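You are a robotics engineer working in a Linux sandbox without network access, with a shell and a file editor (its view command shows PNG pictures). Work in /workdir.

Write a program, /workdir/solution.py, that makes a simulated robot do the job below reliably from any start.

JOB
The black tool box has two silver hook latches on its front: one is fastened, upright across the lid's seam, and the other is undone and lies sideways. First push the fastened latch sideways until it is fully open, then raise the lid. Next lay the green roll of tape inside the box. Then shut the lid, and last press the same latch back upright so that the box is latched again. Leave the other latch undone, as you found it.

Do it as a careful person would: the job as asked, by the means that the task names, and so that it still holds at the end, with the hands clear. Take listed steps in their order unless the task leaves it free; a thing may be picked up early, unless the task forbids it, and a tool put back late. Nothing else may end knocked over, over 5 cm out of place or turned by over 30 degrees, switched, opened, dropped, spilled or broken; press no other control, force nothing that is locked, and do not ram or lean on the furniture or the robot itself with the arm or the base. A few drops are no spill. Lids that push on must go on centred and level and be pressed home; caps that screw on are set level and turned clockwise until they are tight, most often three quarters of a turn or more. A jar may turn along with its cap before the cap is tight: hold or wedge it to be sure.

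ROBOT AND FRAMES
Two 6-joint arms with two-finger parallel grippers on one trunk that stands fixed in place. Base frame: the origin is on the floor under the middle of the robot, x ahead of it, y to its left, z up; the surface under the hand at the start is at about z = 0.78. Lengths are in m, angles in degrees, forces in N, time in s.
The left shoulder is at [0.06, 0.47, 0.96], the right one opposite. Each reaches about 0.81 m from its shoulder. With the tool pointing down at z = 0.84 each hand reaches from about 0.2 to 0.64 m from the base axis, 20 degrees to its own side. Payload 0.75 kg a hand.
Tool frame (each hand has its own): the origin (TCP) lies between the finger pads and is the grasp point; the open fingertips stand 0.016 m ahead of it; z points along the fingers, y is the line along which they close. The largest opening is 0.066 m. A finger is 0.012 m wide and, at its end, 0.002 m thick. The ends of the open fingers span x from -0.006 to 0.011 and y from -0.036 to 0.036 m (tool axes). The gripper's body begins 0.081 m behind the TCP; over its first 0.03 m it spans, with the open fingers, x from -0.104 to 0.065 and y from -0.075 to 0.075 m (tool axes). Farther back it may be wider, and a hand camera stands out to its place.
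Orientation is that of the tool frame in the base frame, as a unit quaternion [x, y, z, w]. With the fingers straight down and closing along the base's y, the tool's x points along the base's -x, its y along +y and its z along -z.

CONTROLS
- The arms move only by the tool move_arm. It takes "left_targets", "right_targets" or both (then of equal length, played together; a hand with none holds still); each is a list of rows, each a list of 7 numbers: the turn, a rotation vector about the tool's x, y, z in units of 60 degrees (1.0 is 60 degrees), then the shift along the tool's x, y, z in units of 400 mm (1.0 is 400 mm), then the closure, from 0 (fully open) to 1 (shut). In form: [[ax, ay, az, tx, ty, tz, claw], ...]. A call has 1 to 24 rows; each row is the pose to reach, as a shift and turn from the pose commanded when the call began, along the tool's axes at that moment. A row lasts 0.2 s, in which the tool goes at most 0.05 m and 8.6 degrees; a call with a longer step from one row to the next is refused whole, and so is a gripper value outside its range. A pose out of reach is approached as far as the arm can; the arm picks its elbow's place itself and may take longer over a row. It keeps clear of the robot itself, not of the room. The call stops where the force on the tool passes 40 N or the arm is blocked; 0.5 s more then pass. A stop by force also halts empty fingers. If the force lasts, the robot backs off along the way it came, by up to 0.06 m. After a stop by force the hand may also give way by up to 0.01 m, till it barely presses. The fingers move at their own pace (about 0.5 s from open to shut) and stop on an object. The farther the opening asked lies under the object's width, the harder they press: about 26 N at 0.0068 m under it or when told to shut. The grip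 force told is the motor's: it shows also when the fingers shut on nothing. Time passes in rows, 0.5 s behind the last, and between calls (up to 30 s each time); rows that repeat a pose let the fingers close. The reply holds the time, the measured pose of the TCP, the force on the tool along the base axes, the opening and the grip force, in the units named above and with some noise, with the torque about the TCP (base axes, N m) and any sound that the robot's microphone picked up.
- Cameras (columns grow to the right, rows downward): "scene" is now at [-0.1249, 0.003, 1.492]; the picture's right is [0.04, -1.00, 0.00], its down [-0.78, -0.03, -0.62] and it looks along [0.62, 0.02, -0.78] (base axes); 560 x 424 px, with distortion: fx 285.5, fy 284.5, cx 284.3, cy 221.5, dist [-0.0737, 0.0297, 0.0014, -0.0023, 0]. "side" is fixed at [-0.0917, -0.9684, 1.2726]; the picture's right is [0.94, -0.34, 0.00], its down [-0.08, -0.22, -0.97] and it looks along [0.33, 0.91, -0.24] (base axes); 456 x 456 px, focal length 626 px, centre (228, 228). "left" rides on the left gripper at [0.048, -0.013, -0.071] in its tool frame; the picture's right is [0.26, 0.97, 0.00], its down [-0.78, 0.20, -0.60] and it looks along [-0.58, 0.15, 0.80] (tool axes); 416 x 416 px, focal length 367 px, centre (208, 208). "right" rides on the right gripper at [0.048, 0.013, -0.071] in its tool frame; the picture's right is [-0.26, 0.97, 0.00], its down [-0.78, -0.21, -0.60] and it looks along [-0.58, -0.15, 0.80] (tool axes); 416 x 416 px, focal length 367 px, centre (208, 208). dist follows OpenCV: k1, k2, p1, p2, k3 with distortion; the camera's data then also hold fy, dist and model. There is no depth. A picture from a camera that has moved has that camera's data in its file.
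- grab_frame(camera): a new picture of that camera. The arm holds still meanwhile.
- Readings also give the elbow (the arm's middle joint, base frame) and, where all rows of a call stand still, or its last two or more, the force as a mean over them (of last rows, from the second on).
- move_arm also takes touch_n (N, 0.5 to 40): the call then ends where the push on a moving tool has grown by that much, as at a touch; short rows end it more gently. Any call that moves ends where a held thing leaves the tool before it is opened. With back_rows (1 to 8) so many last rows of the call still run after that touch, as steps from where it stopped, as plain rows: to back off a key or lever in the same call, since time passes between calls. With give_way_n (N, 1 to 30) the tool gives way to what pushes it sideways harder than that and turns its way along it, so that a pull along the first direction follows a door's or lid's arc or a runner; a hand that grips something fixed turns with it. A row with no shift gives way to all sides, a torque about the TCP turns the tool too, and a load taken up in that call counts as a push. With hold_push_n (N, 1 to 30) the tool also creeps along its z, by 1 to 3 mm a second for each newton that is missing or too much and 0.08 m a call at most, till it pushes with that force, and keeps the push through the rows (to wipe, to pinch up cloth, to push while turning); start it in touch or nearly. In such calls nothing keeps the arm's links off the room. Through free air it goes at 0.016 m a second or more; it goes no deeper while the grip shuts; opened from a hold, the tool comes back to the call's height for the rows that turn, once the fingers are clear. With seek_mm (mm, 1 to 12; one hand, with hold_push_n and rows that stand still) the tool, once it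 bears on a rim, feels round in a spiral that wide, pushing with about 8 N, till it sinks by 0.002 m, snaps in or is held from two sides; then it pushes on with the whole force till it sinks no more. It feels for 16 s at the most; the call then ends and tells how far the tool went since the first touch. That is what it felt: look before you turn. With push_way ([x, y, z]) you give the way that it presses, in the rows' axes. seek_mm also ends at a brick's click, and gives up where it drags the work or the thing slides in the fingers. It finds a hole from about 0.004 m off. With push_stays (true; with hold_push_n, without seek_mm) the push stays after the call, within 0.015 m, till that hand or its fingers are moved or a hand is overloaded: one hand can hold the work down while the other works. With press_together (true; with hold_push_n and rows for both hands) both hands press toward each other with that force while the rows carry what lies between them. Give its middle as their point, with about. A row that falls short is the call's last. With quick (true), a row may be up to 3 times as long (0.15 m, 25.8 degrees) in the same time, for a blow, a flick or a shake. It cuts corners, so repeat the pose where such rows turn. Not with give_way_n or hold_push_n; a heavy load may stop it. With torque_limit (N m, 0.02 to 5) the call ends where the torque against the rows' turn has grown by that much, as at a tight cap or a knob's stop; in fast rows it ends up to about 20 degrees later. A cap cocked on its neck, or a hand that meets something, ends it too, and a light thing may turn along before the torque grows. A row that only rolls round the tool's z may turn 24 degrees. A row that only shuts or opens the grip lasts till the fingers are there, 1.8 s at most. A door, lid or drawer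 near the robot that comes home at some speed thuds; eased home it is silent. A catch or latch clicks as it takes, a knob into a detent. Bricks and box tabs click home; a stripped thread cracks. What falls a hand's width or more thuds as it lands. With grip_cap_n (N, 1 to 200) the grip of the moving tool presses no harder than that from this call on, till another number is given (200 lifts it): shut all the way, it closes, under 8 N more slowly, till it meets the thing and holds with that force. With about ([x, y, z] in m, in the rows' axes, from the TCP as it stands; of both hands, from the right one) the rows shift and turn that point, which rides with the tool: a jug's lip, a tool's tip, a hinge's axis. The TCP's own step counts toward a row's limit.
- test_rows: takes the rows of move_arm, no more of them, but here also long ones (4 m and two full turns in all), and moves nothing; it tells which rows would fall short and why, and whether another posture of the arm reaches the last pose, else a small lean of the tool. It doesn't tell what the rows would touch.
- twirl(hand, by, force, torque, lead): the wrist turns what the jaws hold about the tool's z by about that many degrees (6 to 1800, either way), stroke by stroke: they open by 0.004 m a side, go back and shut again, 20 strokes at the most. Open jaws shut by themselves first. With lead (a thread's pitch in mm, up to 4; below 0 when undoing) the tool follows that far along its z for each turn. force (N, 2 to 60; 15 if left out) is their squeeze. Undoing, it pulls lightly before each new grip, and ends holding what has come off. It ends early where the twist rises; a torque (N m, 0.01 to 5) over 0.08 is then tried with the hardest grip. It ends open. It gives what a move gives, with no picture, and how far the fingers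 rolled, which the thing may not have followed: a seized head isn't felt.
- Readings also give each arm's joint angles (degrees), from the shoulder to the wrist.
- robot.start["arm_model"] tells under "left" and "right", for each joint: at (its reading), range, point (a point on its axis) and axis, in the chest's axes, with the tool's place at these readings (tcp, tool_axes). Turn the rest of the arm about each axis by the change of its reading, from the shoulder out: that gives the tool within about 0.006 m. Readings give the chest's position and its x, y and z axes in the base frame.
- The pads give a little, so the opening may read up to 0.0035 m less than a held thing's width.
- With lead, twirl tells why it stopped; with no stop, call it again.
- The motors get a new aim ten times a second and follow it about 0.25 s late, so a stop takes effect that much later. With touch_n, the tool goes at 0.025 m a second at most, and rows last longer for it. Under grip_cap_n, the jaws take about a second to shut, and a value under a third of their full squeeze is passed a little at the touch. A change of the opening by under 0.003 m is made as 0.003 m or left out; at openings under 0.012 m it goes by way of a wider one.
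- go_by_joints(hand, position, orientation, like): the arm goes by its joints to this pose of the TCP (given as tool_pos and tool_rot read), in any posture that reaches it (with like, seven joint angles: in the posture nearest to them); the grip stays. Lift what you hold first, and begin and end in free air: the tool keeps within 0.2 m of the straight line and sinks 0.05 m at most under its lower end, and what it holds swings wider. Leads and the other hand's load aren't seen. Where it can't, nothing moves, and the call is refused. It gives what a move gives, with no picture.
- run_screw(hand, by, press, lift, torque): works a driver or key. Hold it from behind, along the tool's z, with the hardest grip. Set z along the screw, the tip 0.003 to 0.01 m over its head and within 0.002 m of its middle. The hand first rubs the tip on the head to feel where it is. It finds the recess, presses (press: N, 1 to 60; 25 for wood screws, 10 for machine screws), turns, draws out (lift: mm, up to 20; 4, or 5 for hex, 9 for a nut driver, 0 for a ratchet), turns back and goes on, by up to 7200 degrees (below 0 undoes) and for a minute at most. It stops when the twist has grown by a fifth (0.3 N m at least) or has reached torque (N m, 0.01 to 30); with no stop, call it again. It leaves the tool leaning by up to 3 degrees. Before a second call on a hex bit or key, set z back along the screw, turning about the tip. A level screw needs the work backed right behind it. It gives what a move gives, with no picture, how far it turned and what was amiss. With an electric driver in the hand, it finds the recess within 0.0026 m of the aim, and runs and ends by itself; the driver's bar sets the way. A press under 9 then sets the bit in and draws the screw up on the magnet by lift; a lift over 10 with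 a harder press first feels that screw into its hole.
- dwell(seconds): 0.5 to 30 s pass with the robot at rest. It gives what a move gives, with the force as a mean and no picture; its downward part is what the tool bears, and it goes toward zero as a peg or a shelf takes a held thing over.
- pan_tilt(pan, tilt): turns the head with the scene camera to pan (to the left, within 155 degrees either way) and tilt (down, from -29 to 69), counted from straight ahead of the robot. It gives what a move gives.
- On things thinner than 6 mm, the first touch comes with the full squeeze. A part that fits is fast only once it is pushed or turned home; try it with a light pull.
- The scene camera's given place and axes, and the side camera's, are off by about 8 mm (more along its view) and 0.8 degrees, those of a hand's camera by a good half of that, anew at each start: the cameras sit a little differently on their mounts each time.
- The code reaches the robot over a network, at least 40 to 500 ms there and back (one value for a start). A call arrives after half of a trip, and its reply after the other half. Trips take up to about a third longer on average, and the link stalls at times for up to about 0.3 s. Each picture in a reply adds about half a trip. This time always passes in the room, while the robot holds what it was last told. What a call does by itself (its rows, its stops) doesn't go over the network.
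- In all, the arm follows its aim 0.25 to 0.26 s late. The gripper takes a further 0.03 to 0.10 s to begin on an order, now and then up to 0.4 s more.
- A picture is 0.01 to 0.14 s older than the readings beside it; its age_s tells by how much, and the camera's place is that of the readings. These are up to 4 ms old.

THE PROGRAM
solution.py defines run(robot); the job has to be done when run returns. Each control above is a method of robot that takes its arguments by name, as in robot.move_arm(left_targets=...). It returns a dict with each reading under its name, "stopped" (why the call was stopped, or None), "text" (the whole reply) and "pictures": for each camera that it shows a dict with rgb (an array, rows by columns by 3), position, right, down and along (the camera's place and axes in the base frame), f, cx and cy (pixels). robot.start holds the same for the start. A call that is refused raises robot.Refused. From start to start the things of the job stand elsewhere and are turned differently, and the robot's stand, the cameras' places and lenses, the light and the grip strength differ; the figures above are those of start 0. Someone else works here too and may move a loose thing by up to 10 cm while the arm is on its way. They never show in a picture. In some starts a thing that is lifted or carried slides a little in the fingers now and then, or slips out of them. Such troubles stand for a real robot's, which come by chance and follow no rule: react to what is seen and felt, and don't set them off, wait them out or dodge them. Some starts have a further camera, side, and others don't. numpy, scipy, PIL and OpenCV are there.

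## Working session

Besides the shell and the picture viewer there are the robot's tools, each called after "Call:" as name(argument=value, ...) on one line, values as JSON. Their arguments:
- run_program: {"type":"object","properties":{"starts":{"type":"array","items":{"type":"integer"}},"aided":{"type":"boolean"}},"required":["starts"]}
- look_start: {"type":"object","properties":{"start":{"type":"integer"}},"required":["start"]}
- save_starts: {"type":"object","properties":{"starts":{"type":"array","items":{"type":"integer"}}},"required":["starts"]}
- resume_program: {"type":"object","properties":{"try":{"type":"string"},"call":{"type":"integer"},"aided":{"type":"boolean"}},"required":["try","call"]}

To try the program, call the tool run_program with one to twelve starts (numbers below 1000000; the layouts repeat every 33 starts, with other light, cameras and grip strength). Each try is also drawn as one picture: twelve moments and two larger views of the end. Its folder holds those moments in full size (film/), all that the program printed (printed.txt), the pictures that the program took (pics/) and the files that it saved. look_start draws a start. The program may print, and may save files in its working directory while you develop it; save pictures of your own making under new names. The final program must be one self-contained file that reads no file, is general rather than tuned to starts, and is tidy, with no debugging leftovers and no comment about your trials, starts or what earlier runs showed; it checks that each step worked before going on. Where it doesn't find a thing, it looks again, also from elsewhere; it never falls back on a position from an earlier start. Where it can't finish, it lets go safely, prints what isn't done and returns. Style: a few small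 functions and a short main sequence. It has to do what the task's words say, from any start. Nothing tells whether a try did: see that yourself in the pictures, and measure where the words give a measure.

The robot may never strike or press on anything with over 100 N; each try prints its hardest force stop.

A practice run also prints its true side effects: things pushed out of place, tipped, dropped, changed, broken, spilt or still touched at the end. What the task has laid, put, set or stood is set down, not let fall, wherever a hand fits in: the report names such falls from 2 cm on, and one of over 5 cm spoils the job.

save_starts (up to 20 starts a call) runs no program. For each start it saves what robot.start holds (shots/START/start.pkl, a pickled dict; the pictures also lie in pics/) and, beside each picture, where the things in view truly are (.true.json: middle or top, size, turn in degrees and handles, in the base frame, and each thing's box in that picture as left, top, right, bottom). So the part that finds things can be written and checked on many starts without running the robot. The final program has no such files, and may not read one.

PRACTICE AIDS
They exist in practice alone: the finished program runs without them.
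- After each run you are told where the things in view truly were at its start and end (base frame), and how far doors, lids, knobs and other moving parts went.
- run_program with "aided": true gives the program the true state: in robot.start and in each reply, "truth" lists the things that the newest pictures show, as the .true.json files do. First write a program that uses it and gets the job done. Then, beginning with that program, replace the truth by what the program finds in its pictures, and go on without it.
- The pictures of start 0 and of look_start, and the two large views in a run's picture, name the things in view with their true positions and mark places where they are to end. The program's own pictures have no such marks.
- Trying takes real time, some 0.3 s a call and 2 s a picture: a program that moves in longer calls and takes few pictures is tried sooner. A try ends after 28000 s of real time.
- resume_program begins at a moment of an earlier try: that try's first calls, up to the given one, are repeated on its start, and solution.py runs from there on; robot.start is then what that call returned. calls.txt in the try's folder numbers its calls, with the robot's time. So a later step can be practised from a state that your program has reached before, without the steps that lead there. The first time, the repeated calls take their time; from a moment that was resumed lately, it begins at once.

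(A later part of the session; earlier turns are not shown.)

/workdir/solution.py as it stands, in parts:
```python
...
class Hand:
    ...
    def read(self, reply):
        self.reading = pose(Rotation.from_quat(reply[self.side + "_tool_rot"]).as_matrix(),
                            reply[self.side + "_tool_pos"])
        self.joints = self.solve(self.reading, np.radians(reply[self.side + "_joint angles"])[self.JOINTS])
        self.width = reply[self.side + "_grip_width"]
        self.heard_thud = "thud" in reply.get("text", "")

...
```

View /workdir/runs/032_start1034/film.png

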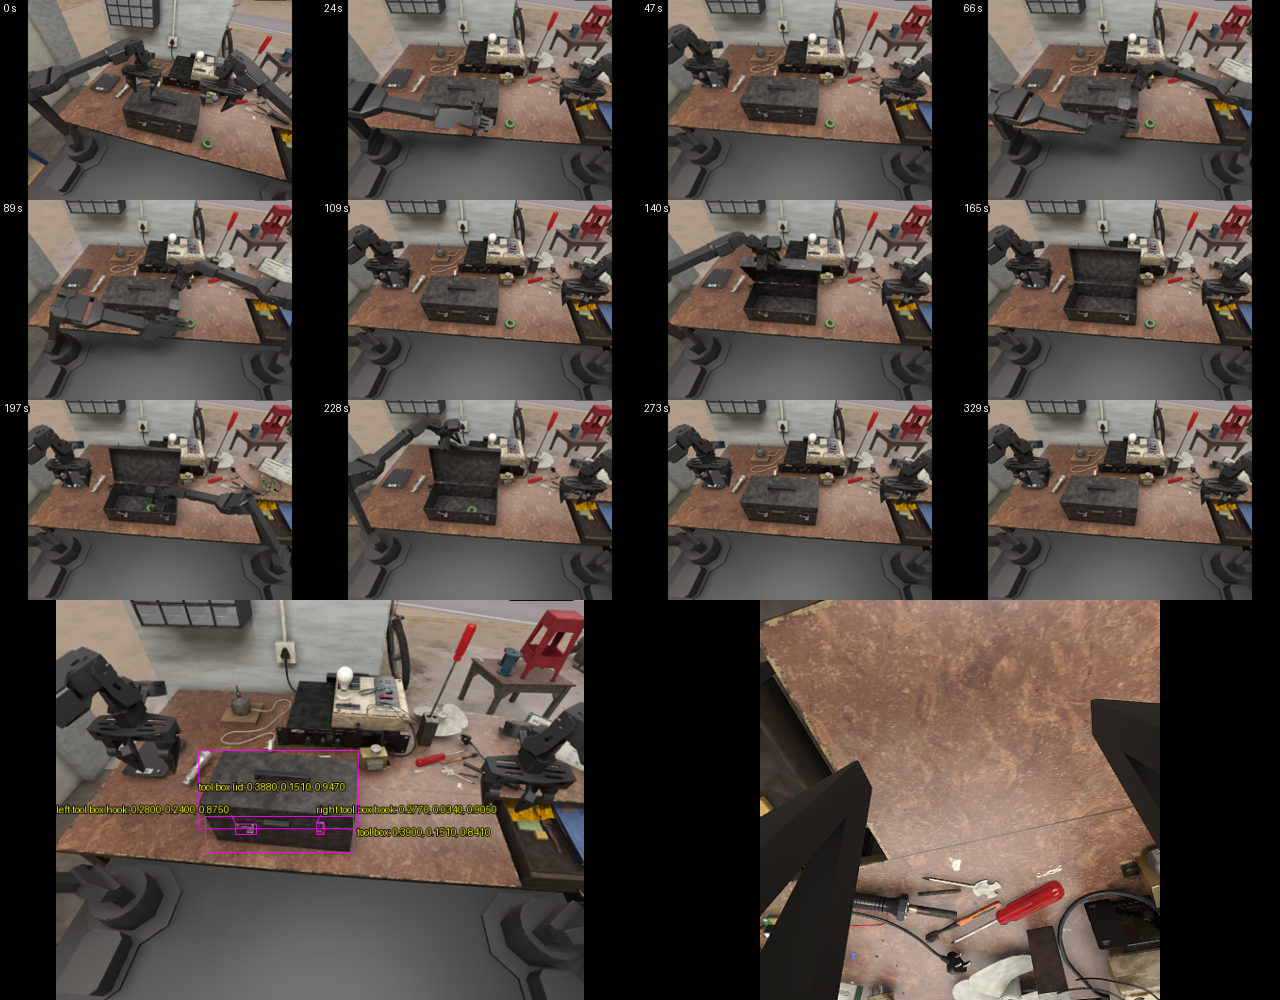

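Call:
run_program(starts=[1036,1037,1038,1039,1040,1041,1042,1043,1044,1045,1046,1047])

```text
start 1036: the program ran to its end; ended at 262 s after 170 calls; force stops 0; side effects: none; picture: runs/033_start1036/film.png
truly, at the start (base frame, m): right tool box hook middle [0.263, 0.117, 0.905], turned to 0.0 degrees (shut 0.0, open 90.0); tool box lid middle [0.385, 0.221, 0.947], turned to -0.0 degrees (shut 0.0, open 105.0); insulating tape middle [0.459, -0.141, 0.789], turned -94.0 degrees; left tool box hook middle [0.288, 0.321, 0.874], turned to 90.0 degrees (shut 0.0, open 90.0); tool box middle [0.387, 0.221, 0.841], turned -97.0 degrees; steel parts dish middle [0.62, 0.33, 0.801], turned -90.0 degrees
truly, at the end (base frame, m): right tool box hook middle [0.26, 0.119, 0.905], turned to 0.0 degrees (shut 0.0, open 90.0); tool box lid middle [0.384, 0.222, 0.947], turned to -0.0 degrees (shut 0.0, open 105.0); insulating tape middle [0.364, 0.169, 0.793], turned -94.0 degrees; left tool box hook middle [0.287, 0.323, 0.874], turned to 90.0 degrees (shut 0.0, open 90.0); tool box middle [0.386, 0.222, 0.841], turned -98.0 degrees
truly, parts that move: right tool box hook turns from 0 (shut) to 90 (open) degrees: 0 at the start, 0 to 90 on the way, 0 at the end; tool box lid turns from 0 (shut) to 105 (open) degrees: -0 at the start, -0 to 105 on the way, -0 at the end; left tool box hook turns from 0 (shut) to 90 (open) degrees: 90 at the start, 90 to 90 on the way, 90 at the end; amplifier treble knob turns from -135 (shut) to 135 (open) degrees: -0 at the start, -0 to -0 on the way, -0 at the end; amplifier bass knob turns from -135 (shut) to 135 (open) degrees: -0 at the start, -0 to -0 on the way, -0 at the end; amplifier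 volume knob turns from -135 (shut) to 135 (open) degrees: -0 at the start, -0 to -0 on the way, -0 at the end; test bulb switch turns from -11 (shut) to 11 (open) degrees: -11 at the start, -11 to -11 on the way, -11 at the end
Done: the tape is in the box, and the box is shut and latched.

start 1037: the program ran to its end; ended at 274 s after 169 calls; force stops 0; side effects: none; picture: runs/033_start1037/film.png
truly, at the start (base frame, m): right tool box hook middle [0.279, 0.031, 0.905], turned to 0.0 degrees (shut 0.0, open 90.0); tool box lid middle [0.388, 0.15, 0.947], turned to -0.0 degrees (shut 0.0, open 105.0); insulating tape middle [0.306, -0.137, 0.789], turned -114.0 degrees; left tool box hook middle [0.279, 0.237, 0.875], turned to 90.0 degrees (shut 0.0, open 90.0); tool box middle [0.39, 0.15, 0.841], turned -90.0 degrees
truly, at the end (base frame, m): right tool box hook middle [0.278, 0.034, 0.905], turned to 0.0 degrees (shut 0.0, open 90.0); tool box lid middle [0.389, 0.151, 0.947], turned to -0.0 degrees (shut 0.0, open 105.0); insulating tape middle [0.378, 0.1, 0.793], turned -114.0 degrees; left tool box hook middle [0.281, 0.24, 0.875], turned to 90.0 degrees (shut 0.0, open 90.0); tool box middle [0.391, 0.151, 0.841], turned -91.0 degrees
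truly, parts that move: right tool box hook turns from 0 (shut) to 90 (open) degrees: 0 at the start, 0 to 90 on the way, 0 at the end; tool box lid turns from 0 (shut) to 105 (open) degrees: -0 at the start, -0 to 105 on the way, -0 at the end; left tool box hook turns from 0 (shut) to 90 (open) degrees: 90 at the start, 90 to 90 on the way, 90 at the end; amplifier treble knob turns from -135 (shut) to 135 (open) degrees: -0 at the start, -0 to -0 on the way, -0 at the end; amplifier bass knob turns from -135 (shut) to 135 (open) degrees: -0 at the start, -0 to -0 on the way, -0 at the end; amplifier volume knob turns from -135 (shut) to 135 (open) degrees: -0 at the start, -0 to -0 on the way, -0 at the end; test bulb switch turns from -11 (shut) to 11 (open) degrees: -11 at the start, -11 to -11 on the way, -11 at the end
Done: the tape is in the box, and the box is shut and latched.

start 1038: the program ran to its end; ended at 321 s after 185 calls; force stops 0; side effects: none; picture: runs/033_start1038/film.png
truly, at the start (base frame, m): right tool box hook middle [0.246, 0.008, 0.905], turned to 0.0 degrees (shut 0.0, open 90.0); tool box lid middle [0.351, 0.13, 0.947], turned to -0.0 degrees (shut 0.0, open 105.0); insulating tape middle [0.474, -0.167, 0.789], turned -65.0 degrees; left tool box hook middle [0.24, 0.214, 0.875], turned to 90.0 degrees (shut 0.0, open 90.0); tool box middle [0.353, 0.13, 0.841], turned -88.0 degrees; spare heating element middle [0.578, 0.109, 0.793], turned 60.0 degrees; steel parts dish middle [0.57, 0.28, 0.801], turned -90.0 degrees; stick of solder middle [0.59, 0.17, 0.782], turned -84.0 degrees
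truly, at the end (base frame, m): right tool box hook middle [0.245, 0.01, 0.905], turned to 0.0 degrees (shut 0.0, open 90.0); tool box lid middle [0.352, 0.131, 0.947], turned to -0.0 degrees (shut 0.0, open 105.0); insulating tape middle [0.344, 0.082, 0.793], turned -69.0 degrees; left tool box hook middle [0.241, 0.216, 0.875], turned to 90.0 degrees (shut 0.0, open 90.0); tool box middle [0.354, 0.131, 0.841], turned -89.0 degrees; tin of nuts middle [0.535, 0.4, 0.8], turned -90.0 degrees
truly, parts that move: right tool box hook turns from 0 (shut) to 90 (open) degrees: 0 at the start, 0 to 90 on the way, 0 at the end; tool box lid turns from 0 (shut) to 105 (open) degrees: -0 at the start, -0 to 105 on the way, -0 at the end; left tool box hook turns from 0 (shut) to 90 (open) degrees: 90 at the start, 90 to 90 on the way, 90 at the end; amplifier treble knob turns from -135 (shut) to 135 (open) degrees: -0 at the start, -0 to -0 on the way, -0 at the end; amplifier bass knob turns from -135 (shut) to 135 (open) degrees: -0 at the start, -0 to -0 on the way, -0 at the end; amplifier volume knob turns from -135 (shut) to 135 (open) degrees: -0 at the start, -0 to -0 on the way, -0 at the end; test bulb switch turns from -11 (shut) to 11 (open) degrees: -11 at the start, -11 to -11 on the way, -11 at the end; test board main switch turns from -8 (shut) to 8 (open) degrees: -8 at the start, -8 to -8 on the way, -8 at the end
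stow_tape, try 1: the tape has been moved
Done: the tape is in the box, and the box is shut and latched.

start 1039: the program ran to its end; ended at 273 s after 176 calls; force stops 0; side effects: none; picture: runs/033_start1039/film.png
truly, at the start (base frame, m): right tool box hook middle [0.279, 0.032, 0.905], turned to 0.0 degrees (shut 0.0, open 90.0); tool box lid middle [0.388, 0.15, 0.947], turned to -0.0 degrees (shut 0.0, open 105.0); insulating tape middle [0.4, -0.124, 0.789], turned 3.0 degrees; left tool box hook middle [0.279, 0.238, 0.875], turned to 90.0 degrees (shut 0.0, open 90.0); tool box middle [0.39, 0.15, 0.841], turned -90.0 degrees; steel parts dish middle [0.57, 0.28, 0.801], turned -90.0 degrees; tin of nuts middle [0.535, 0.4, 0.8], turned -90.0 degrees; spare heating element middle [0.578, 0.109, 0.793], turned 60.0 degrees; stick of solder middle [0.59, 0.17, 0.782], turned -84.0 degrees; soldering iron rest middle [0.569, -0.03, 0.8], turned -90.0 degrees
truly, at the end (base frame, m): right tool box hook middle [0.278, 0.034, 0.905], turned to 0.0 degrees (shut 0.0, open 90.0); tool box lid middle [0.389, 0.152, 0.947], turned to -0.0 degrees (shut 0.0, open 105.0); insulating tape middle [0.379, 0.1, 0.793], turned 5.0 degrees; left tool box hook middle [0.28, 0.24, 0.875], turned to 90.0 degrees (shut 0.0, open 90.0); tool box middle [0.39, 0.152, 0.841], turned -91.0 degrees
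truly, parts that move: right tool box hook turns from 0 (shut) to 90 (open) degrees: 0 at the start, 0 to 90 on the way, 0 at the end; tool box lid turns from 0 (shut) to 105 (open) degrees: -0 at the start, -0 to 105 on the way, -0 at the end; left tool box hook turns from 0 (shut) to 90 (open) degrees: 90 at the start, 90 to 90 on the way, 90 at the end; amplifier treble knob turns from -135 (shut) to 135 (open) degrees: -0 at the start, -0 to -0 on the way, -0 at the end; amplifier bass knob turns from -135 (shut) to 135 (open) degrees: -0 at the start, -0 to -0 on the way, -0 at the end; amplifier volume knob turns from -135 (shut) to 135 (open) degrees: -0 at the start, -0 to -0 on the way, -0 at the end; test bulb switch turns from -11 (shut) to 11 (open) degrees: -11 at the start, -11 to -11 on the way, -11 at the end
Done: the tape is in the box, and the box is shut and latched.

start 1040: the program ran to its end; ended at 315 s after 181 calls; force stops 0; side effects: none; picture: runs/033_start1040/film.png
truly, at the start (base frame, m): right tool box hook middle [0.238, 0.008, 0.905], turned to 0.0 degrees (shut 0.0, open 90.0); tool box lid middle [0.333, 0.138, 0.947], turned to -0.0 degrees (shut 0.0, open 105.0); insulating tape middle [0.282, -0.212, 0.789], turned 81.0 degrees; left tool box hook middle [0.215, 0.212, 0.875], turned to 90.0 degrees (shut 0.0, open 90.0); tool box middle [0.335, 0.138, 0.841], turned -84.0 degrees; steel parts dish middle [0.57, 0.28, 0.801], turned -90.0 degrees; spare heating element middle [0.578, 0.109, 0.793], turned 60.0 degrees; tin of nuts middle [0.535, 0.4, 0.8], turned -90.0 degrees; stick of solder middle [0.59, 0.17, 0.782], turned -84.0 degrees
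truly, at the end (base frame, m): right tool box hook middle [0.237, 0.009, 0.905], turned to 0.0 degrees (shut 0.0, open 90.0); tool box lid middle [0.333, 0.139, 0.947], turned to -0.0 degrees (shut 0.0, open 105.0); insulating tape middle [0.331, 0.086, 0.793], turned 81.0 degrees; left tool box hook middle [0.215, 0.214, 0.875], turned to 90.0 degrees (shut 0.0, open 90.0); tool box middle [0.335, 0.139, 0.841], turned -84.0 degrees
truly, parts that move: right tool box hook turns from 0 (shut) to 90 (open) degrees: 0 at the start, 0 to 90 on the way, 0 at the end; tool box lid turns from 0 (shut) to 105 (open) degrees: -0 at the start, -0 to 105 on the way, -0 at the end; left tool box hook turns from 0 (shut) to 90 (open) degrees: 90 at the start, 90 to 90 on the way, 90 at the end; amplifier treble knob turns from -135 (shut) to 135 (open) degrees: -0 at the start, -0 to -0 on the way, -0 at the end; amplifier bass knob turns from -135 (shut) to 135 (open) degrees: -0 at the start, -0 to -0 on the way, -0 at the end; amplifier volume knob turns from -135 (shut) to 135 (open) degrees: -0 at the start, -0 to -0 on the way, -0 at the end; test bulb switch turns from -11 (shut) to 11 (open) degrees: -11 at the start, -11 to -11 on the way, -11 at the end
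Done: the tape is in the box, and the box is shut and latched.

start 1041: the program ran to its end; ended at 319 s after 192 calls; force stops 0; side effects: none; picture: runs/033_start1041/film.png
truly, at the start (base frame, m): right tool box hook middle [0.264, -0.055, 0.905], turned to 0.0 degrees (shut 0.0, open 90.0); tool box lid middle [0.373, 0.063, 0.947], turned to -0.0 degrees (shut 0.0, open 105.0); insulating tape middle [0.41, -0.29, 0.789], turned -83.0 degrees; left tool box hook middle [0.264, 0.151, 0.875], turned to 90.0 degrees (shut 0.0, open 90.0); tool box middle [0.375, 0.063, 0.841], turned -90.0 degrees; steel parts dish middle [0.57, 0.18, 0.801], turned -90.0 degrees
truly, at the end (base frame, m): right tool box hook middle [0.264, -0.055, 0.905], turned to 0.0 degrees (shut 0.0, open 90.0); tool box lid middle [0.373, 0.064, 0.947], turned to -0.0 degrees (shut 0.0, open 105.0); insulating tape middle [0.36, 0.009, 0.793], turned -82.0 degrees; left tool box hook middle [0.265, 0.151, 0.875], turned to 90.0 degrees (shut 0.0, open 90.0); tool box middle [0.375, 0.064, 0.841], turned -90.0 degrees
truly, parts that move: right tool box hook turns from 0 (shut) to 90 (open) degrees: 0 at the start, 0 to 90 on the way, 0 at the end; tool box lid turns from 0 (shut) to 105 (open) degrees: -0 at the start, -0 to 105 on the way, -0 at the end; left tool box hook turns from 0 (shut) to 90 (open) degrees: 90 at the start, 90 to 90 on the way, 90 at the end; amplifier treble knob turns from -135 (shut) to 135 (open) degrees: -0 at the start, -0 to -0 on the way, -0 at the end; amplifier bass knob turns from -135 (shut) to 135 (open) degrees: -0 at the start, -0 to -0 on the way, -0 at the end; amplifier volume knob turns from -135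 (shut) to 135 (open) degrees: -0 at the start, -0 to -0 on the way, -0 at the end; test bulb switch turns from -11 (shut) to 11 (open) degrees: -11 at the start, -11 to -11 on the way, -11 at the end
stow_tape, try 1: the tape has been moved
Done: the tape is in the box, and the box is shut and latched.

start 1042: the program ran to its end; ended at 300 s after 181 calls; force stops 0; side effects: none; picture: runs/033_start1042/film.png
truly, at the start (base frame, m): right tool box hook middle [0.218, -0.041, 0.905], turned to 0.0 degrees (shut 0.0, open 90.0); tool box lid middle [0.343, 0.06, 0.947], turned to -0.0 degrees (shut 0.0, open 105.0); insulating tape middle [0.377, -0.223, 0.789], turned 94.0 degrees; left tool box hook middle [0.248, 0.163, 0.875], turned to 90.0 degrees (shut 0.0, open 90.0); tool box middle [0.345, 0.06, 0.841], turned -98.0 degrees; spare heating element middle [0.578, 0.059, 0.793], turned 60.0 degrees
truly, at the end (base frame, m): right tool box hook middle [0.22, -0.037, 0.905], turned to 0.0 degrees (shut 0.0, open 90.0); tool box lid middle [0.346, 0.064, 0.947], turned to -0.0 degrees (shut 0.0, open 105.0); insulating tape middle [0.329, 0.016, 0.793], turned 94.0 degrees; left tool box hook middle [0.252, 0.167, 0.875], turned to 90.0 degrees (shut 0.0, open 90.0); tin of nuts middle [0.535, 0.35, 0.8], turned -90.0 degrees; tool box middle [0.348, 0.064, 0.841], turned -99.0 degrees
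truly, parts that move: right tool box hook turns from 0 (shut) to 90 (open) degrees: 0 at the start, 0 to 90 on the way, 0 at the end; tool box lid turns from 0 (shut) to 105 (open) degrees: -0 at the start, -0 to 105 on the way, -0 at the end; left tool box hook turns from 0 (shut) to 90 (open) degrees: 90 at the start, 90 to 90 on the way, 90 at the end; amplifier treble knob turns from -135 (shut) to 135 (open) degrees: -0 at the start, -0 to -0 on the way, -0 at the end; amplifier bass knob turns from -135 (shut) to 135 (open) degrees: -0 at the start, -0 to -0 on the way, -0 at the end; amplifier volume knob turns from -135 (shut) to 135 (open) degrees: -0 at the start, -0 to -0 on the way, -0 at the end; test bulb switch turns from -11 (shut) to 11 (open) degrees: -11 at the start, -11 to -11 on the way, -11 at the end
Done: the tape is in the box, and the box is shut and latched.

start 1043: the program ran to its end; ended at 320 s after 170 calls; force stops 0; side effects: none; picture: runs/033_start1043/film.png
truly, at the start (base frame, m): right tool box hook middle [0.279, -0.018, 0.905], turned to 0.0 degrees (shut 0.0, open 90.0); tool box lid middle [0.388, 0.1, 0.947], turned to -0.0 degrees (shut 0.0, open 105.0); insulating tape middle [0.284, -0.278, 0.789], turned -155.0 degrees; left tool box hook middle [0.279, 0.188, 0.875], turned to 90.0 degrees (shut 0.0, open 90.0); tool box middle [0.39, 0.1, 0.841], turned -90.0 degrees
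truly, at the end (base frame, m): right tool box hook middle [0.279, -0.015, 0.905], turned to 0.0 degrees (shut 0.0, open 90.0); tool box lid middle [0.389, 0.102, 0.947], turned to -0.0 degrees (shut 0.0, open 105.0); insulating tape middle [0.379, 0.049, 0.793], turned -155.0 degrees; left tool box hook middle [0.281, 0.191, 0.875], turned to 90.0 degrees (shut 0.0, open 90.0); tool box middle [0.391, 0.102, 0.841], turned -91.0 degrees; tin of nuts middle [0.535, 0.35, 0.8], turned -90.0 degrees
truly, parts that move: right tool box hook turns from 0 (shut) to 90 (open) degrees: 0 at the start, 0 to 90 on the way, 0 at the end; tool box lid turns from 0 (shut) to 105 (open) degrees: -0 at the start, -0 to 105 on the way, -0 at the end; left tool box hook turns from 0 (shut) to 90 (open) degrees: 90 at the start, 90 to 90 on the way, 90 at the end; amplifier treble knob turns from -135 (shut) to 135 (open) degrees: -0 at the start, -0 to -0 on the way, -0 at the end; amplifier bass knob turns from -135 (shut) to 135 (open) degrees: -0 at the start, -0 to -0 on the way, -0 at the end; amplifier volume knob turns from -135 (shut) to 135 (open) degrees: -0 at the start, -0 to -0 on the way, -0 at the end; test bulb switch turns from -11 (shut) to 11 (open) degrees: -11 at the start, -11 to -11 on the way, -11 at the end
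Done: the tape is in the box, and the box is shut and latched.

start 1044: the program ran to its end; ended at 349 s after 178 calls; force stops 0; side effects: none; picture: runs/033_start1044/film.png
truly, at the start (base frame, m): right tool box hook middle [0.213, 0.041, 0.905], turned to 0.0 degrees (shut 0.0, open 90.0); tool box lid middle [0.325, 0.156, 0.947], turned to -0.0 degrees (shut 0.0, open 105.0); insulating tape middle [0.455, -0.256, 0.789], turned 57.0 degrees; left tool box hook middle [0.219, 0.247, 0.875], turned to 90.0 degrees (shut 0.0, open 90.0); tool box middle [0.327, 0.156, 0.841], turned -92.0 degrees; steel parts dish middle [0.57, 0.23, 0.801], turned -90.0 degrees; tin of nuts middle [0.535, 0.35, 0.8], turned -90.0 degrees; spare heating element middle [0.578, 0.059, 0.793], turned 60.0 degrees; stick of solder middle [0.59, 0.12, 0.782], turned -84.0 degrees
truly, at the end (base frame, m): right tool box hook middle [0.212, 0.045, 0.905], turned to 0.0 degrees (shut 0.0, open 90.0); tool box lid middle [0.328, 0.158, 0.947], turned to -0.0 degrees (shut 0.0, open 105.0); insulating tape middle [0.32, 0.105, 0.793], turned 56.0 degrees; left tool box hook middle [0.223, 0.251, 0.875], turned to 90.0 degrees (shut 0.0, open 90.0); tool box middle [0.329, 0.158, 0.841], turned -93.0 degrees
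truly, parts that move: right tool box hook turns from 0 (shut) to 90 (open) degrees: 0 at the start, 0 to 90 on the way, 0 at the end; tool box lid turns from 0 (shut) to 105 (open) degrees: -0 at the start, -0 to 105 on the way, -0 at the end; left tool box hook turns from 0 (shut) to 90 (open) degrees: 90 at the start, 90 to 90 on the way, 90 at the end; amplifier treble knob turns from -135 (shut) to 135 (open) degrees: -0 at the start, -0 to -0 on the way, -0 at the end; amplifier bass knob turns from -135 (shut) to 135 (open) degrees: -0 at the start, -0 to -0 on the way, -0 at the end; amplifier volume knob turns from -135 (shut) to 135 (open) degrees: -0 at the start, -0 to -0 on the way, -0 at the end; test bulb switch turns from -11 (shut) to 11 (open) degrees: -11 at the start, -11 to -11 on the way, -11 at the end
Done: the tape is in the box, and the box is shut and latched.

start 1045: the program ran to its end; ended at 309 s after 173 calls; force stops 0; side effects: none; picture: runs/033_start1045/film.png
truly, at the start (base frame, m): right tool box hook middle [0.239, 0.097, 0.905], turned to 0.0 degrees (shut 0.0, open 90.0); tool box lid middle [0.337, 0.224, 0.947], turned to -0.0 degrees (shut 0.0, open 105.0); insulating tape middle [0.255, -0.066, 0.789], turned 53.0 degrees; left tool box hook middle [0.221, 0.302, 0.875], turned to 90.0 degrees (shut 0.0, open 90.0); tool box middle [0.339, 0.224, 0.841], turned -85.0 degrees
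truly, at the end (base frame, m): right tool box hook middle [0.237, 0.1, 0.905], turned to 0.0 degrees (shut 0.0, open 90.0); tool box lid middle [0.337, 0.225, 0.947], turned to -0.0 degrees (shut 0.0, open 105.0); insulating tape middle [0.332, 0.171, 0.793], turned 52.0 degrees; left tool box hook middle [0.222, 0.305, 0.875], turned to 90.0 degrees (shut 0.0, open 90.0); tool box middle [0.339, 0.226, 0.841], turned -86.0 degrees
truly, parts that move: right tool box hook turns from 0 (shut) to 90 (open) degrees: 0 at the start, 0 to 90 on the way, 0 at the end; tool box lid turns from 0 (shut) to 105 (open) degrees: -0 at the start, -0 to 105 on the way, -0 at the end; left tool box hook turns from 0 (shut) to 90 (open) degrees: 90 at the start, 90 to 90 on the way, 90 at the end; amplifier treble knob turns from -135 (shut) to 135 (open) degrees: -0 at the start, -0 to -0 on the way, -0 at the end; amplifier bass knob turns from -135 (shut) to 135 (open) degrees: -0 at the start, -0 to -0 on the way, -0 at the end; amplifier volume knob turns from -135 (shut) to 135 (open) degrees: -0 at the start, -0 to -0 on the way, -0 at the end; test bulb switch turns from -11 (shut) to 11 (open) degrees: -11 at the start, -11 to -11 on the way, -11 at the end
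Done: the tape is in the box, and the box is shut and latched.

start 1046: the program ran to its end; ended at 287 s after 177 calls; force stops 0; side effects: none; picture: runs/033_start1046/film.png
truly, at the start (base frame, m): right tool box hook middle [0.279, -0.018, 0.905], turned to 0.0 degrees (shut 0.0, open 90.0); tool box lid middle [0.388, 0.1, 0.947], turned to -0.0 degrees (shut 0.0, open 105.0); insulating tape middle [0.363, -0.25, 0.789], turned 120.0 degrees; left tool box hook middle [0.279, 0.188, 0.875], turned to 90.0 degrees (shut 0.0, open 90.0); tool box middle [0.39, 0.1, 0.841], turned -90.0 degrees
truly, at the end (base frame, m): right tool box hook middle [0.278, -0.013, 0.905], turned to 0.0 degrees (shut 0.0, open 90.0); tool box lid middle [0.389, 0.103, 0.947], turned to -0.0 degrees (shut 0.0, open 105.0); insulating tape middle [0.378, 0.052, 0.793], turned 124.0 degrees; left tool box hook middle [0.282, 0.193, 0.875], turned to 90.0 degrees (shut 0.0, open 90.0); tool box middle [0.391, 0.103, 0.841], turned -91.0 degrees
truly, parts that move: right tool box hook turns from 0 (shut) to 90 (open) degrees: 0 at the start, 0 to 90 on the way, 0 at the end; tool box lid turns from 0 (shut) to 105 (open) degrees: -0 at the start, -0 to 105 on the way, -0 at the end; left tool box hook turns from 0 (shut) to 90 (open) degrees: 90 at the start, 90 to 90 on the way, 90 at the end; amplifier treble knob turns from -135 (shut) to 135 (open) degrees: -0 at the start, -0 to -0 on the way, -0 at the end; amplifier bass knob turns from -135 (shut) to 135 (open) degrees: -0 at the start, -0 to -0 on the way, -0 at the end; amplifier volume knob turns from -135 (shut) to 135 (open) degrees: -0 at the start, -0 to -0 on the way, -0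 at the end; test bulb switch turns from -11 (shut) to 11 (open) degrees: -11 at the start, -11 to -11 on the way, -11 at the end
Done: the tape is in the box, and the box is shut and latched.

start 1047: the program ran to its end; ended at 284 s after 175 calls; force stops 0; side effects: none; picture: runs/033_start1047/film.png
truly, at the start (base frame, m): right tool box hook middle [0.279, 0.032, 0.905], turned to 0.0 degrees (shut 0.0, open 90.0); tool box lid middle [0.388, 0.15, 0.947], turned to -0.0 degrees (shut 0.0, open 105.0); insulating tape middle [0.351, -0.177, 0.789], turned -10.0 degrees; left tool box hook middle [0.279, 0.238, 0.875], turned to 90.0 degrees (shut 0.0, open 90.0); tool box middle [0.39, 0.15, 0.841], turned -90.0 degrees; steel parts dish middle [0.57, 0.28, 0.801], turned -90.0 degrees; soldering iron rest middle [0.569, -0.03, 0.8], turned -90.0 degrees
truly, at the end (base frame, m): right tool box hook middle [0.279, 0.034, 0.905], turned to 0.0 degrees (shut 0.0, open 90.0); tool box lid middle [0.389, 0.151, 0.947], turned to -0.0 degrees (shut 0.0, open 105.0); insulating tape middle [0.372, 0.099, 0.793], turned -11.0 degrees; left tool box hook middle [0.281, 0.24, 0.875], turned to 90.0 degrees (shut 0.0, open 90.0); tool box middle [0.391, 0.151, 0.841], turned -91.0 degrees
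truly, parts that move: right tool box hook turns from 0 (shut) to 90 (open) degrees: 0 at the start, 0 to 90 on the way, 0 at the end; tool box lid turns from 0 (shut) to 105 (open) degrees: -0 at the start, -0 to 105 on the way, -0 at the end; left tool box hook turns from 0 (shut) to 90 (open) degrees: 90 at the start, 90 to 90 on the way, 90 at the end; amplifier treble knob turns from -135 (shut) to 135 (open) degrees: -0 at the start, -0 to -0 on the way, -0 at the end; amplifier bass knob turns from -135 (shut) to 135 (open) degrees: -0 at the start, -0 to -0 on the way, -0 at the end; amplifier volume knob turns from -135 (shut) to 135 (open) degrees: -0 at the start, -0 to -0 on the way, -0 at the end; test bulb switch turns from -11 (shut) to 11 (open) degrees: -11 at the start, -11 to -11 on the way, -11 at the end
Done: the tape is in the box, and the box is shut and latched.
```

Call:
run_program(starts=[1048,1049,1050,1051,1052,1053,1054,1055,1056])

```text
start 1048: the program ran to its end; ended at 322 s after 181 calls; force stops 0; side effects: none; picture: runs/034_start1048/film.png
truly, at the start (base frame, m): right tool box hook middle [0.292, 0.001, 0.905], turned to 0.0 degrees (shut 0.0, open 90.0); tool box lid middle [0.368, 0.143, 0.947], turned to -0.0 degrees (shut 0.0, open 105.0); insulating tape middle [0.413, -0.298, 0.789], turned -37.0 degrees; left tool box hook middle [0.241, 0.2, 0.875], turned to 90.0 degrees (shut 0.0, open 90.0); tool box middle [0.37, 0.143, 0.841], turned -75.0 degrees
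truly, at the end (base frame, m): right tool box hook middle [0.289, 0.003, 0.905], turned to 0.0 degrees (shut 0.0, open 90.0); tool box lid middle [0.368, 0.143, 0.947], turned to -0.0 degrees (shut 0.0, open 105.0); insulating tape middle [0.374, 0.088, 0.793], turned -36.0 degrees; left tool box hook middle [0.241, 0.203, 0.875], turned to 90.0 degrees (shut 0.0, open 90.0); tool box middle [0.369, 0.144, 0.841], turned -76.0 degrees
truly, parts that move: right tool box hook turns from 0 (shut) to 90 (open) degrees: 0 at the start, 0 to 90 on the way, 0 at the end; tool box lid turns from 0 (shut) to 105 (open) degrees: -0 at the start, -0 to 105 on the way, -0 at the end; left tool box hook turns from 0 (shut) to 90 (open) degrees: 90 at the start, 90 to 90 on the way, 90 at the end; amplifier treble knob turns from -135 (shut) to 135 (open) degrees: -0 at the start, -0 to -0 on the way, -0 at the end; amplifier bass knob turns from -135 (shut) to 135 (open) degrees: -0 at the start, -0 to -0 on the way, -0 at the end; amplifier volume knob turns from -135 (shut) to 135 (open) degrees: -0 at the start, -0 to -0 on the way, -0 at the end
Done: the tape is in the box, and the box is shut and latched.

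start 1049: the program ran to its end; ended at 332 s after 169 calls; force stops 0; side effects: none; picture: runs/034_start1049/film.png
truly, at the start (base frame, m): right tool box hook middle [0.329, 0.031, 0.905], turned to 0.0 degrees (shut 0.0, open 90.0); tool box lid middle [0.438, 0.15, 0.947], turned to -0.0 degrees (shut 0.0, open 105.0); insulating tape middle [0.423, -0.126, 0.789], turned -7.0 degrees; left tool box hook middle [0.329, 0.237, 0.875], turned to 90.0 degrees (shut 0.0, open 90.0); tool box middle [0.44, 0.15, 0.841], turned -90.0 degrees; spare heating element middle [0.628, 0.109, 0.793], turned 60.0 degrees
truly, at the end (base frame, m): right tool box hook middle [0.327, 0.034, 0.905], turned to 0.0 degrees (shut 0.0, open 90.0); tool box lid middle [0.438, 0.151, 0.947], turned to -0.0 degrees (shut 0.0, open 105.0); insulating tape middle [0.429, 0.098, 0.793], turned -10.0 degrees; left tool box hook middle [0.33, 0.24, 0.875], turned to 90.0 degrees (shut 0.0, open 90.0); tool box middle [0.439, 0.151, 0.841], turned -91.0 degrees
truly, parts that move: right tool box hook turns from 0 (shut) to 90 (open) degrees: 0 at the start, 0 to 90 on the way, 0 at the end; tool box lid turns from 0 (shut) to 105 (open) degrees: -0 at the start, -0 to 105 on the way, -0 at the end; left tool box hook turns from 0 (shut) to 90 (open) degrees: 90 at the start, 90 to 90 on the way, 90 at the end; amplifier treble knob turns from -135 (shut) to 135 (open) degrees: -0 at the start, -0 to -0 on the way, -0 at the end; amplifier bass knob turns from -135 (shut) to 135 (open) degrees: -0 at the start, -0 to -0 on the way, -0 at the end; amplifier volume knob turns from -135 (shut) to 135 (open) degrees: -0 at the start, -0 to -0 on the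 way, -0 at the end; test bulb switch turns from -11 (shut) to 11 (open) degrees: -11 at the start, -11 to -11 on the way, -11 at the end
Done: the tape is in the box, and the box is shut and latched.

start 1050: the program ran to its end; ended at 337 s after 169 calls; force stops 0; side effects: none; picture: runs/034_start1050/film.png
truly, at the start (base frame, m): right tool box hook middle [0.245, 0.014, 0.905], turned to 0.0 degrees (shut 0.0, open 90.0); tool box lid middle [0.358, 0.129, 0.947], turned to -0.0 degrees (shut 0.0, open 105.0); insulating tape middle [0.254, -0.239, 0.789], turned -43.0 degrees; left tool box hook middle [0.252, 0.22, 0.875], turned to 90.0 degrees (shut 0.0, open 90.0); tool box middle [0.36, 0.129, 0.841], turned -92.0 degrees; spare heating element middle [0.578, 0.109, 0.793], turned 60.0 degrees; steel parts dish middle [0.57, 0.28, 0.801], turned -90.0 degrees; stick of solder middle [0.59, 0.17, 0.782], turned -84.0 degrees; new pointed soldering bit middle [0.586, 0.05, 0.783], turned -90.0 degrees
truly, at the end (base frame, m): right tool box hook middle [0.246, 0.018, 0.905], turned to 0.0 degrees (shut 0.0, open 90.0); tool box lid middle [0.361, 0.13, 0.947], turned to -0.0 degrees (shut 0.0, open 105.0); insulating tape middle [0.345, 0.079, 0.793], turned -43.0 degrees; left tool box hook middle [0.256, 0.223, 0.875], turned to 90.0 degrees (shut 0.0, open 90.0); tool box middle [0.362, 0.13, 0.841], turned -93.0 degrees; tin of nuts middle [0.535, 0.4, 0.8], turned -90.0 degrees
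truly, parts that move: right tool box hook turns from 0 (shut) to 90 (open) degrees: 0 at the start, 0 to 90 on the way, 0 at the end; tool box lid turns from 0 (shut) to 105 (open) degrees: -0 at the start, -0 to 105 on the way, -0 at the end; left tool box hook turns from 0 (shut) to 90 (open) degrees: 90 at the start, 90 to 90 on the way, 90 at the end; amplifier treble knob turns from -135 (shut) to 135 (open) degrees: -0 at the start, -0 to -0 on the way, -0 at the end; amplifier bass knob turns from -135 (shut) to 135 (open) degrees: -0 at the start, -0 to -0 on the way, -0 at the end; amplifier volume knob turns from -135 (shut) to 135 (open) degrees: -0 at the start, -0 to -0 on the way, -0 at the end; test bulb switch turns from -11 (shut) to 11 (open) degrees: -11 at the start, -11 to -11 on the way, -11 at the end
Done: the tape is in the box, and the box is shut and latched.

start 1051: the program ran to its end; ended at 294 s after 183 calls; force stops 0; side effects: none; picture: runs/034_start1051/film.png
truly, at the start (base frame, m): right tool box hook middle [0.287, 0.005, 0.905], turned to 0.0 degrees (shut 0.0, open 90.0); tool box lid middle [0.373, 0.141, 0.947], turned to -0.0 degrees (shut 0.0, open 105.0); insulating tape middle [0.468, -0.243, 0.789], turned -133.0 degrees; left tool box hook middle [0.251, 0.208, 0.875], turned to 90.0 degrees (shut 0.0, open 90.0); tool box middle [0.375, 0.141, 0.841], turned -80.0 degrees
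truly, at the end (base frame, m): right tool box hook middle [0.284, 0.007, 0.905], turned to 0.0 degrees (shut 0.0, open 90.0); tool box lid middle [0.374, 0.14, 0.947], turned to -0.0 degrees (shut 0.0, open 105.0); insulating tape middle [0.373, 0.084, 0.793], turned -132.0 degrees; left tool box hook middle [0.253, 0.21, 0.875], turned to 90.0 degrees (shut 0.0, open 90.0); tool box middle [0.375, 0.141, 0.841], turned -81.0 degrees
truly, parts that move: right tool box hook turns from 0 (shut) to 90 (open) degrees: 0 at the start, 0 to 90 on the way, 0 at the end; tool box lid turns from 0 (shut) to 105 (open) degrees: -0 at the start, -0 to 105 on the way, -0 at the end; left tool box hook turns from 0 (shut) to 90 (open) degrees: 90 at the start, 90 to 90 on the way, 90 at the end; amplifier treble knob turns from -135 (shut) to 135 (open) degrees: -0 at the start, -0 to -0 on the way, -0 at the end; amplifier bass knob turns from -135 (shut) to 135 (open) degrees: -0 at the start, -0 to -0 on the way, -0 at the end; amplifier volume knob turns from -135 (shut) to 135 (open) degrees: -0 at the start, -0 to -0 on the way, -0 at the end; test bulb switch turns from -11 (shut) to 11 (open) degrees: -11 at the start, -11 to -11 on the way, -11 at the end
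Done: the tape is in the box, and the box is shut and latched.

start 1052: the program ran to its end; ended at 347 s after 190 calls; force stops 0; side effects: none; picture: runs/034_start1052/film.png
truly, at the start (base frame, m): right tool box hook middle [0.228, -0.005, 0.905], turned to 0.0 degrees (shut 0.0, open 90.0); tool box lid middle [0.344, 0.106, 0.947], turned to -0.0 degrees (shut 0.0, open 105.0); insulating tape middle [0.499, -0.183, 0.789], turned 17.0 degrees; left tool box hook middle [0.241, 0.2, 0.875], turned to 90.0 degrees (shut 0.0, open 90.0); tool box middle [0.346, 0.106, 0.841], turned -94.0 degrees
truly, at the end (base frame, m): right tool box hook middle [0.228, -0.006, 0.905], turned to 0.0 degrees (shut 0.0, open 90.0); tool box lid middle [0.345, 0.105, 0.947], turned to -0.0 degrees (shut 0.0, open 105.0); insulating tape middle [0.332, 0.051, 0.793], turned 16.0 degrees; left tool box hook middle [0.242, 0.2, 0.875], turned to 90.0 degrees (shut 0.0, open 90.0); tool box middle [0.346, 0.105, 0.841], turned -94.0 degrees
truly, parts that move: right tool box hook turns from 0 (shut) to 90 (open) degrees: 0 at the start, 0 to 90 on the way, 0 at the end; tool box lid turns from 0 (shut) to 105 (open) degrees: -0 at the start, -0 to 105 on the way, -0 at the end; left tool box hook turns from 0 (shut) to 90 (open) degrees: 90 at the start, 90 to 90 on the way, 90 at the end; amplifier volume knob turns from -135 (shut) to 135 (open) degrees: -0 at the start, -0 to -0 on the way, -0 at the end; amplifier bass knob turns from -135 (shut) to 135 (open) degrees: -0 at the start, -0 to -0 on the way, -0 at the end; test bulb switch turns from -11 (shut) to 11 (open) degrees: -11 at the start, -11 to -11 on the way, -11 at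 the end; amplifier treble knob turns from -135 (shut) to 135 (open) degrees: -0 at the start, -0 to -0 on the way, -0 at the end; test board main switch turns from -8 (shut) to 8 (open) degrees: -8 at the start, -8 to -8 on the way, -8 at the end
stow_tape, try 1: the tape has been moved
Done: the tape is in the box, and the box is shut and latched.

start 1053: the program ran to its end; ended at 328 s after 181 calls; force stops 0; side effects: none; picture: runs/034_start1053/film.png
truly, at the start (base frame, m): right tool box hook middle [0.279, 0.031, 0.905], turned to 0.0 degrees (shut 0.0, open 90.0); tool box lid middle [0.388, 0.15, 0.947], turned to -0.0 degrees (shut 0.0, open 105.0); insulating tape middle [0.265, -0.217, 0.789], turned -12.0 degrees; left tool box hook middle [0.279, 0.237, 0.875], turned to 90.0 degrees (shut 0.0, open 90.0); tool box middle [0.39, 0.15, 0.841], turned -90.0 degrees; steel parts dish middle [0.57, 0.28, 0.801], turned -90.0 degrees
truly, at the end (base frame, m): right tool box hook middle [0.277, 0.035, 0.905], turned to 0.0 degrees (shut 0.0, open 90.0); tool box lid middle [0.388, 0.151, 0.947], turned to -0.0 degrees (shut 0.0, open 105.0); insulating tape middle [0.381, 0.095, 0.793], turned -13.0 degrees; left tool box hook middle [0.28, 0.24, 0.875], turned to 90.0 degrees (shut 0.0, open 90.0); tool box middle [0.39, 0.151, 0.841], turned -91.0 degrees
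truly, parts that move: right tool box hook turns from 0 (shut) to 90 (open) degrees: 0 at the start, 0 to 90 on the way, 0 at the end; tool box lid turns from 0 (shut) to 105 (open) degrees: -0 at the start, -0 to 105 on the way, -0 at the end; left tool box hook turns from 0 (shut) to 90 (open) degrees: 90 at the start, 90 to 90 on the way, 90 at the end; amplifier treble knob turns from -135 (shut) to 135 (open) degrees: -0 at the start, -0 to -0 on the way, -0 at the end; amplifier bass knob turns from -135 (shut) to 135 (open) degrees: -0 at the start, -0 to -0 on the way, -0 at the end; amplifier volume knob turns from -135 (shut) to 135 (open) degrees: -0 at the start, -0 to -0 on the way, -0 at the end; test bulb switch turns from -11 (shut) to 11 (open) degrees: -11 at the start, -11 to -11 on the way, -11 at the end
Done: the tape is in the box, and the box is shut and latched.

start 1054: the program ran to its end; ended at 352 s after 185 calls; force stops 0; side effects: none; picture: runs/034_start1054/film.png
truly, at the start (base frame, m): right tool box hook middle [0.279, 0.032, 0.905], turned to 0.0 degrees (shut 0.0, open 90.0); tool box lid middle [0.388, 0.15, 0.947], turned to -0.0 degrees (shut 0.0, open 105.0); insulating tape middle [0.299, -0.203, 0.789], turned 173.0 degrees; left tool box hook middle [0.279, 0.238, 0.875], turned to 90.0 degrees (shut 0.0, open 90.0); tool box middle [0.39, 0.15, 0.841], turned -90.0 degrees; soldering iron rest middle [0.569, -0.03, 0.8], turned -90.0 degrees
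truly, at the end (base frame, m): right tool box hook middle [0.279, 0.033, 0.905], turned to 0.0 degrees (shut 0.0, open 90.0); tool box lid middle [0.389, 0.151, 0.947], turned to -0.0 degrees (shut 0.0, open 105.0); insulating tape middle [0.379, 0.097, 0.793], turned 172.0 degrees; left tool box hook middle [0.281, 0.239, 0.875], turned to 90.0 degrees (shut 0.0, open 90.0); tool box middle [0.391, 0.151, 0.841], turned -91.0 degrees; tin of nuts middle [0.535, 0.4, 0.8], turned -90.0 degrees
truly, parts that move: right tool box hook turns from 0 (shut) to 90 (open) degrees: 0 at the start, 0 to 90 on the way, 0 at the end; tool box lid turns from 0 (shut) to 105 (open) degrees: -0 at the start, -0 to 105 on the way, -0 at the end; left tool box hook turns from 0 (shut) to 90 (open) degrees: 90 at the start, 90 to 90 on the way, 90 at the end; amplifier treble knob turns from -135 (shut) to 135 (open) degrees: -0 at the start, -0 to -0 on the way, -0 at the end; amplifier bass knob turns from -135 (shut) to 135 (open) degrees: -0 at the start, -0 to -0 on the way, -0 at the end; amplifier volume knob turns from -135 (shut) to 135 (open) degrees: -0 at the start, -0 to -0 on the way, -0 at the end; test bulb switch turns from -11 (shut) to 11 (open) degrees: -11 at the start, -11 to -11 on the way, -11 at the end
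stow_tape, try 1: the tape has been moved
Done: the tape is in the box, and the box is shut and latched.

start 1055: the program ran to its end; ended at 290 s after 177 calls; force stops 0; side effects: none; picture: runs/034_start1055/film.png
truly, at the start (base frame, m): right tool box hook middle [0.225, 0.054, 0.905], turned to 0.0 degrees (shut 0.0, open 90.0); tool box lid middle [0.318, 0.186, 0.947], turned to -0.0 degrees (shut 0.0, open 105.0); insulating tape middle [0.343, -0.085, 0.789], turned -78.0 degrees; left tool box hook middle [0.199, 0.259, 0.875], turned to 90.0 degrees (shut 0.0, open 90.0); tool box middle [0.32, 0.186, 0.841], turned -83.0 degrees; tin of nuts middle [0.535, 0.4, 0.8], turned -90.0 degrees; steel parts dish middle [0.57, 0.28, 0.801], turned -90.0 degrees; steel nut middle [0.535, 0.417, 0.787], turned -15.0 degrees; steel nut middle [0.55, 0.392, 0.787], turned -65.0 degrees; steel nut middle [0.55, 0.408, 0.787], turned -40.0 degrees; spare heating element middle [0.578, 0.109, 0.793], turned 60.0 degrees; stick of solder middle [0.59, 0.17, 0.782], turned -84.0 degrees
truly, at the end (base frame, m): right tool box hook middle [0.222, 0.058, 0.905], turned to 0.0 degrees (shut 0.0, open 90.0); tool box lid middle [0.318, 0.188, 0.947], turned to -0.0 degrees (shut 0.0, open 105.0); insulating tape middle [0.317, 0.136, 0.793], turned -79.0 degrees; left tool box hook middle [0.2, 0.263, 0.875], turned to 90.0 degrees (shut 0.0, open 90.0); tool box middle [0.32, 0.188, 0.841], turned -84.0 degrees
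truly, parts that move: right tool box hook turns from 0 (shut) to 90 (open) degrees: 0 at the start, 0 to 90 on the way, 0 at the end; tool box lid turns from 0 (shut) to 105 (open) degrees: -0 at the start, -0 to 105 on the way, -0 at the end; left tool box hook turns from 0 (shut) to 90 (open) degrees: 90 at the start, 90 to 90 on the way, 90 at the end; amplifier treble knob turns from -135 (shut) to 135 (open) degrees: -0 at the start, -0 to -0 on the way, -0 at the end; amplifier bass knob turns from -135 (shut) to 135 (open) degrees: -0 at the start, -0 to -0 on the way, -0 at the end; amplifier volume knob turns from -135 (shut) to 135 (open) degrees: -0 at the start, -0 to -0 on the way, -0 at the end
Done: the tape is in the box, and the box is shut and latched.

start 1056: the program ran to its end; ended at 295 s after 176 calls; force stops 0; side effects: none; picture: runs/034_start1056/film.png
truly, at the start (base frame, m): right tool box hook middle [0.279, 0.032, 0.905], turned to 0.0 degrees (shut 0.0, open 90.0); tool box lid middle [0.388, 0.15, 0.947], turned to -0.0 degrees (shut 0.0, open 105.0); insulating tape middle [0.409, -0.116, 0.789], turned -10.0 degrees; left tool box hook middle [0.279, 0.238, 0.875], turned to 90.0 degrees (shut 0.0, open 90.0); tool box middle [0.39, 0.15, 0.841], turned -90.0 degrees; spare heating element middle [0.578, 0.109, 0.793], turned 60.0 degrees; steel parts dish middle [0.57, 0.28, 0.801], turned -90.0 degrees; stick of solder middle [0.59, 0.17, 0.782], turned -84.0 degrees; new pointed soldering bit middle [0.586, 0.05, 0.783], turned -90.0 degrees
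truly, at the end (base frame, m): right tool box hook middle [0.278, 0.035, 0.905], turned to 0.0 degrees (shut 0.0, open 90.0); tool box lid middle [0.389, 0.152, 0.947], turned to -0.0 degrees (shut 0.0, open 105.0); insulating tape middle [0.385, 0.101, 0.793], turned -10.0 degrees; left tool box hook middle [0.281, 0.241, 0.875], turned to 90.0 degrees (shut 0.0, open 90.0); tool box middle [0.39, 0.152, 0.841], turned -91.0 degrees
truly, parts that move: right tool box hook turns from 0 (shut) to 90 (open) degrees: 0 at the start, 0 to 90 on the way, 0 at the end; tool box lid turns from 0 (shut) to 105 (open) degrees: -0 at the start, -0 to 105 on the way, -0 at the end; left tool box hook turns from 0 (shut) to 90 (open) degrees: 90 at the start, 90 to 90 on the way, 90 at the end; amplifier treble knob turns from -135 (shut) to 135 (open) degrees: -0 at the start, -0 to -0 on the way, -0 at the end; amplifier bass knob turns from -135 (shut) to 135 (open) degrees: -0 at the start, -0 to -0 on the way, -0 at the end; amplifier volume knob turns from -135 (shut) to 135 (open) degrees: -0 at the start, -0 to -0 on the way, -0 at the end; test bulb switch turns from -11 (shut) to 11 (open) degrees: -11 at the start, -11 to -11 on the way, -11 at the end
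Done: the tape is in the box, and the box is shut and latched.
```

```bash
cd /workdir && md5sum solution.py && python3 - <<'E'
import ast, re, glob
src = open('solution.py').read()
tree = ast.parse(src)
names = set()
for n in ast.walk(tree):
    if isinstance(n, (ast.FunctionDef, ast.ClassDef)): names.add(n.name)
for n in tree.body:
    if isinstance(n, ast.Assign):
        for t in n.targets:
            names |= {x.id for x in ast.walk(t) if isinstance(x, ast.Name)}
    if isinstance(n, (ast.Import, ast.ImportFrom)):
        names |= {a.asname or a.name for a in n.names}
print('used once only:', [x for x in names if len(re.findall(r'\b'+x+r'\b', src)) < 2])
print('file/truth use:', re.findall(r'\bopen\(|truth|pickle|imwrite|\.save\(|np\.load', src))
print('prints:', len(re.findall(r'\bprint\(', src)), 'longest line:', max(map(len, src.splitlines())))
for d in sorted(glob.glob('runs/03[234]_start*')):
    lines = open(d + '/printed.txt').read().strip().splitlines()
    if len(lines) != 1 or not lines[0].startswith('Done'): print(d, lines)
print(len(glob.glob('runs/03[234]_start*')), 'tries')
E
for d in runs/033_start1038 runs/033_start1041 runs/034_start1052 runs/034_start1054; do echo $d; ls $d/pics | grep -E "(scene|right)\.png" | tr '\n' ' '; echo; done
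```

```text
d88c7d1396629c1652585ed438303dd0  solution.py
used once only: []
file/truth use: []
prints: 3 longest line: 120
runs/032_start1034 ['find_fastened_latch, try 1: the latch is not to be seen', 'Done: the tape is in the box, and the box is shut and latched.']
runs/033_start1038 ['stow_tape, try 1: the tape has been moved', 'Done: the tape is in the box, and the box is shut and latched.']
runs/033_start1041 ['stow_tape, try 1: the tape has been moved', 'Done: the tape is in the box, and the box is shut and latched.']
runs/034_start1052 ['stow_tape, try 1: the tape has been moved', 'Done: the tape is in the box, and the box is shut and latched.']
runs/034_start1054 ['stow_tape, try 1: the tape has been moved', 'Done: the tape is in the box, and the box is shut and latched.']
33 tries
runs/033_start1038
000_right.png 000_scene.png 005_scene.png 014_scene.png 016_right.png 056_scene.png 095_scene.png 097_scene.png 098_scene.png 100_right.png 102_right.png 109_scene.png 110_scene.png 112_right.png 115_right.png 119_right.png 130_right.png 140_right.png 145_scene.png 147_scene.png 181_scene.png 183_scene.png 185_right.png 
runs/033_start1041
000_right.png 000_scene.png 005_scene.png 014_scene.png 016_right.png 059_scene.png 096_scene.png 098_scene.png 099_scene.png 101_right.png 104_right.png 108_right.png 114_scene.png 115_scene.png 117_right.png 120_right.png 124_right.png 133_right.png 143_right.png 148_scene.png 150_scene.png 187_scene.png 189_scene.png 191_right.png 
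runs/034_start1052
000_right.png 000_scene.png 005_scene.png 014_scene.png 016_right.png 062_scene.png 100_scene.png 102_scene.png 103_scene.png 105_right.png 108_right.png 111_right.png 117_scene.png 118_scene.png 120_right.png 123_right.png 127_right.png 135_right.png 144_right.png 150_scene.png 152_scene.png 187_scene.png 189_scene.png 191_right.png 
runs/034_start1054
000_right.png 000_scene.png 005_scene.png 014_scene.png 016_right.png 056_scene.png 095_scene.png 097_scene.png 098_scene.png 100_right.png 104_right.png 106_right.png 112_scene.png 113_scene.png 115_right.png 118_right.png 121_right.png 130_right.png 140_right.png 145_scene.png 147_scene.png 182_scene.png 184_scene.png 186_right.png 
```

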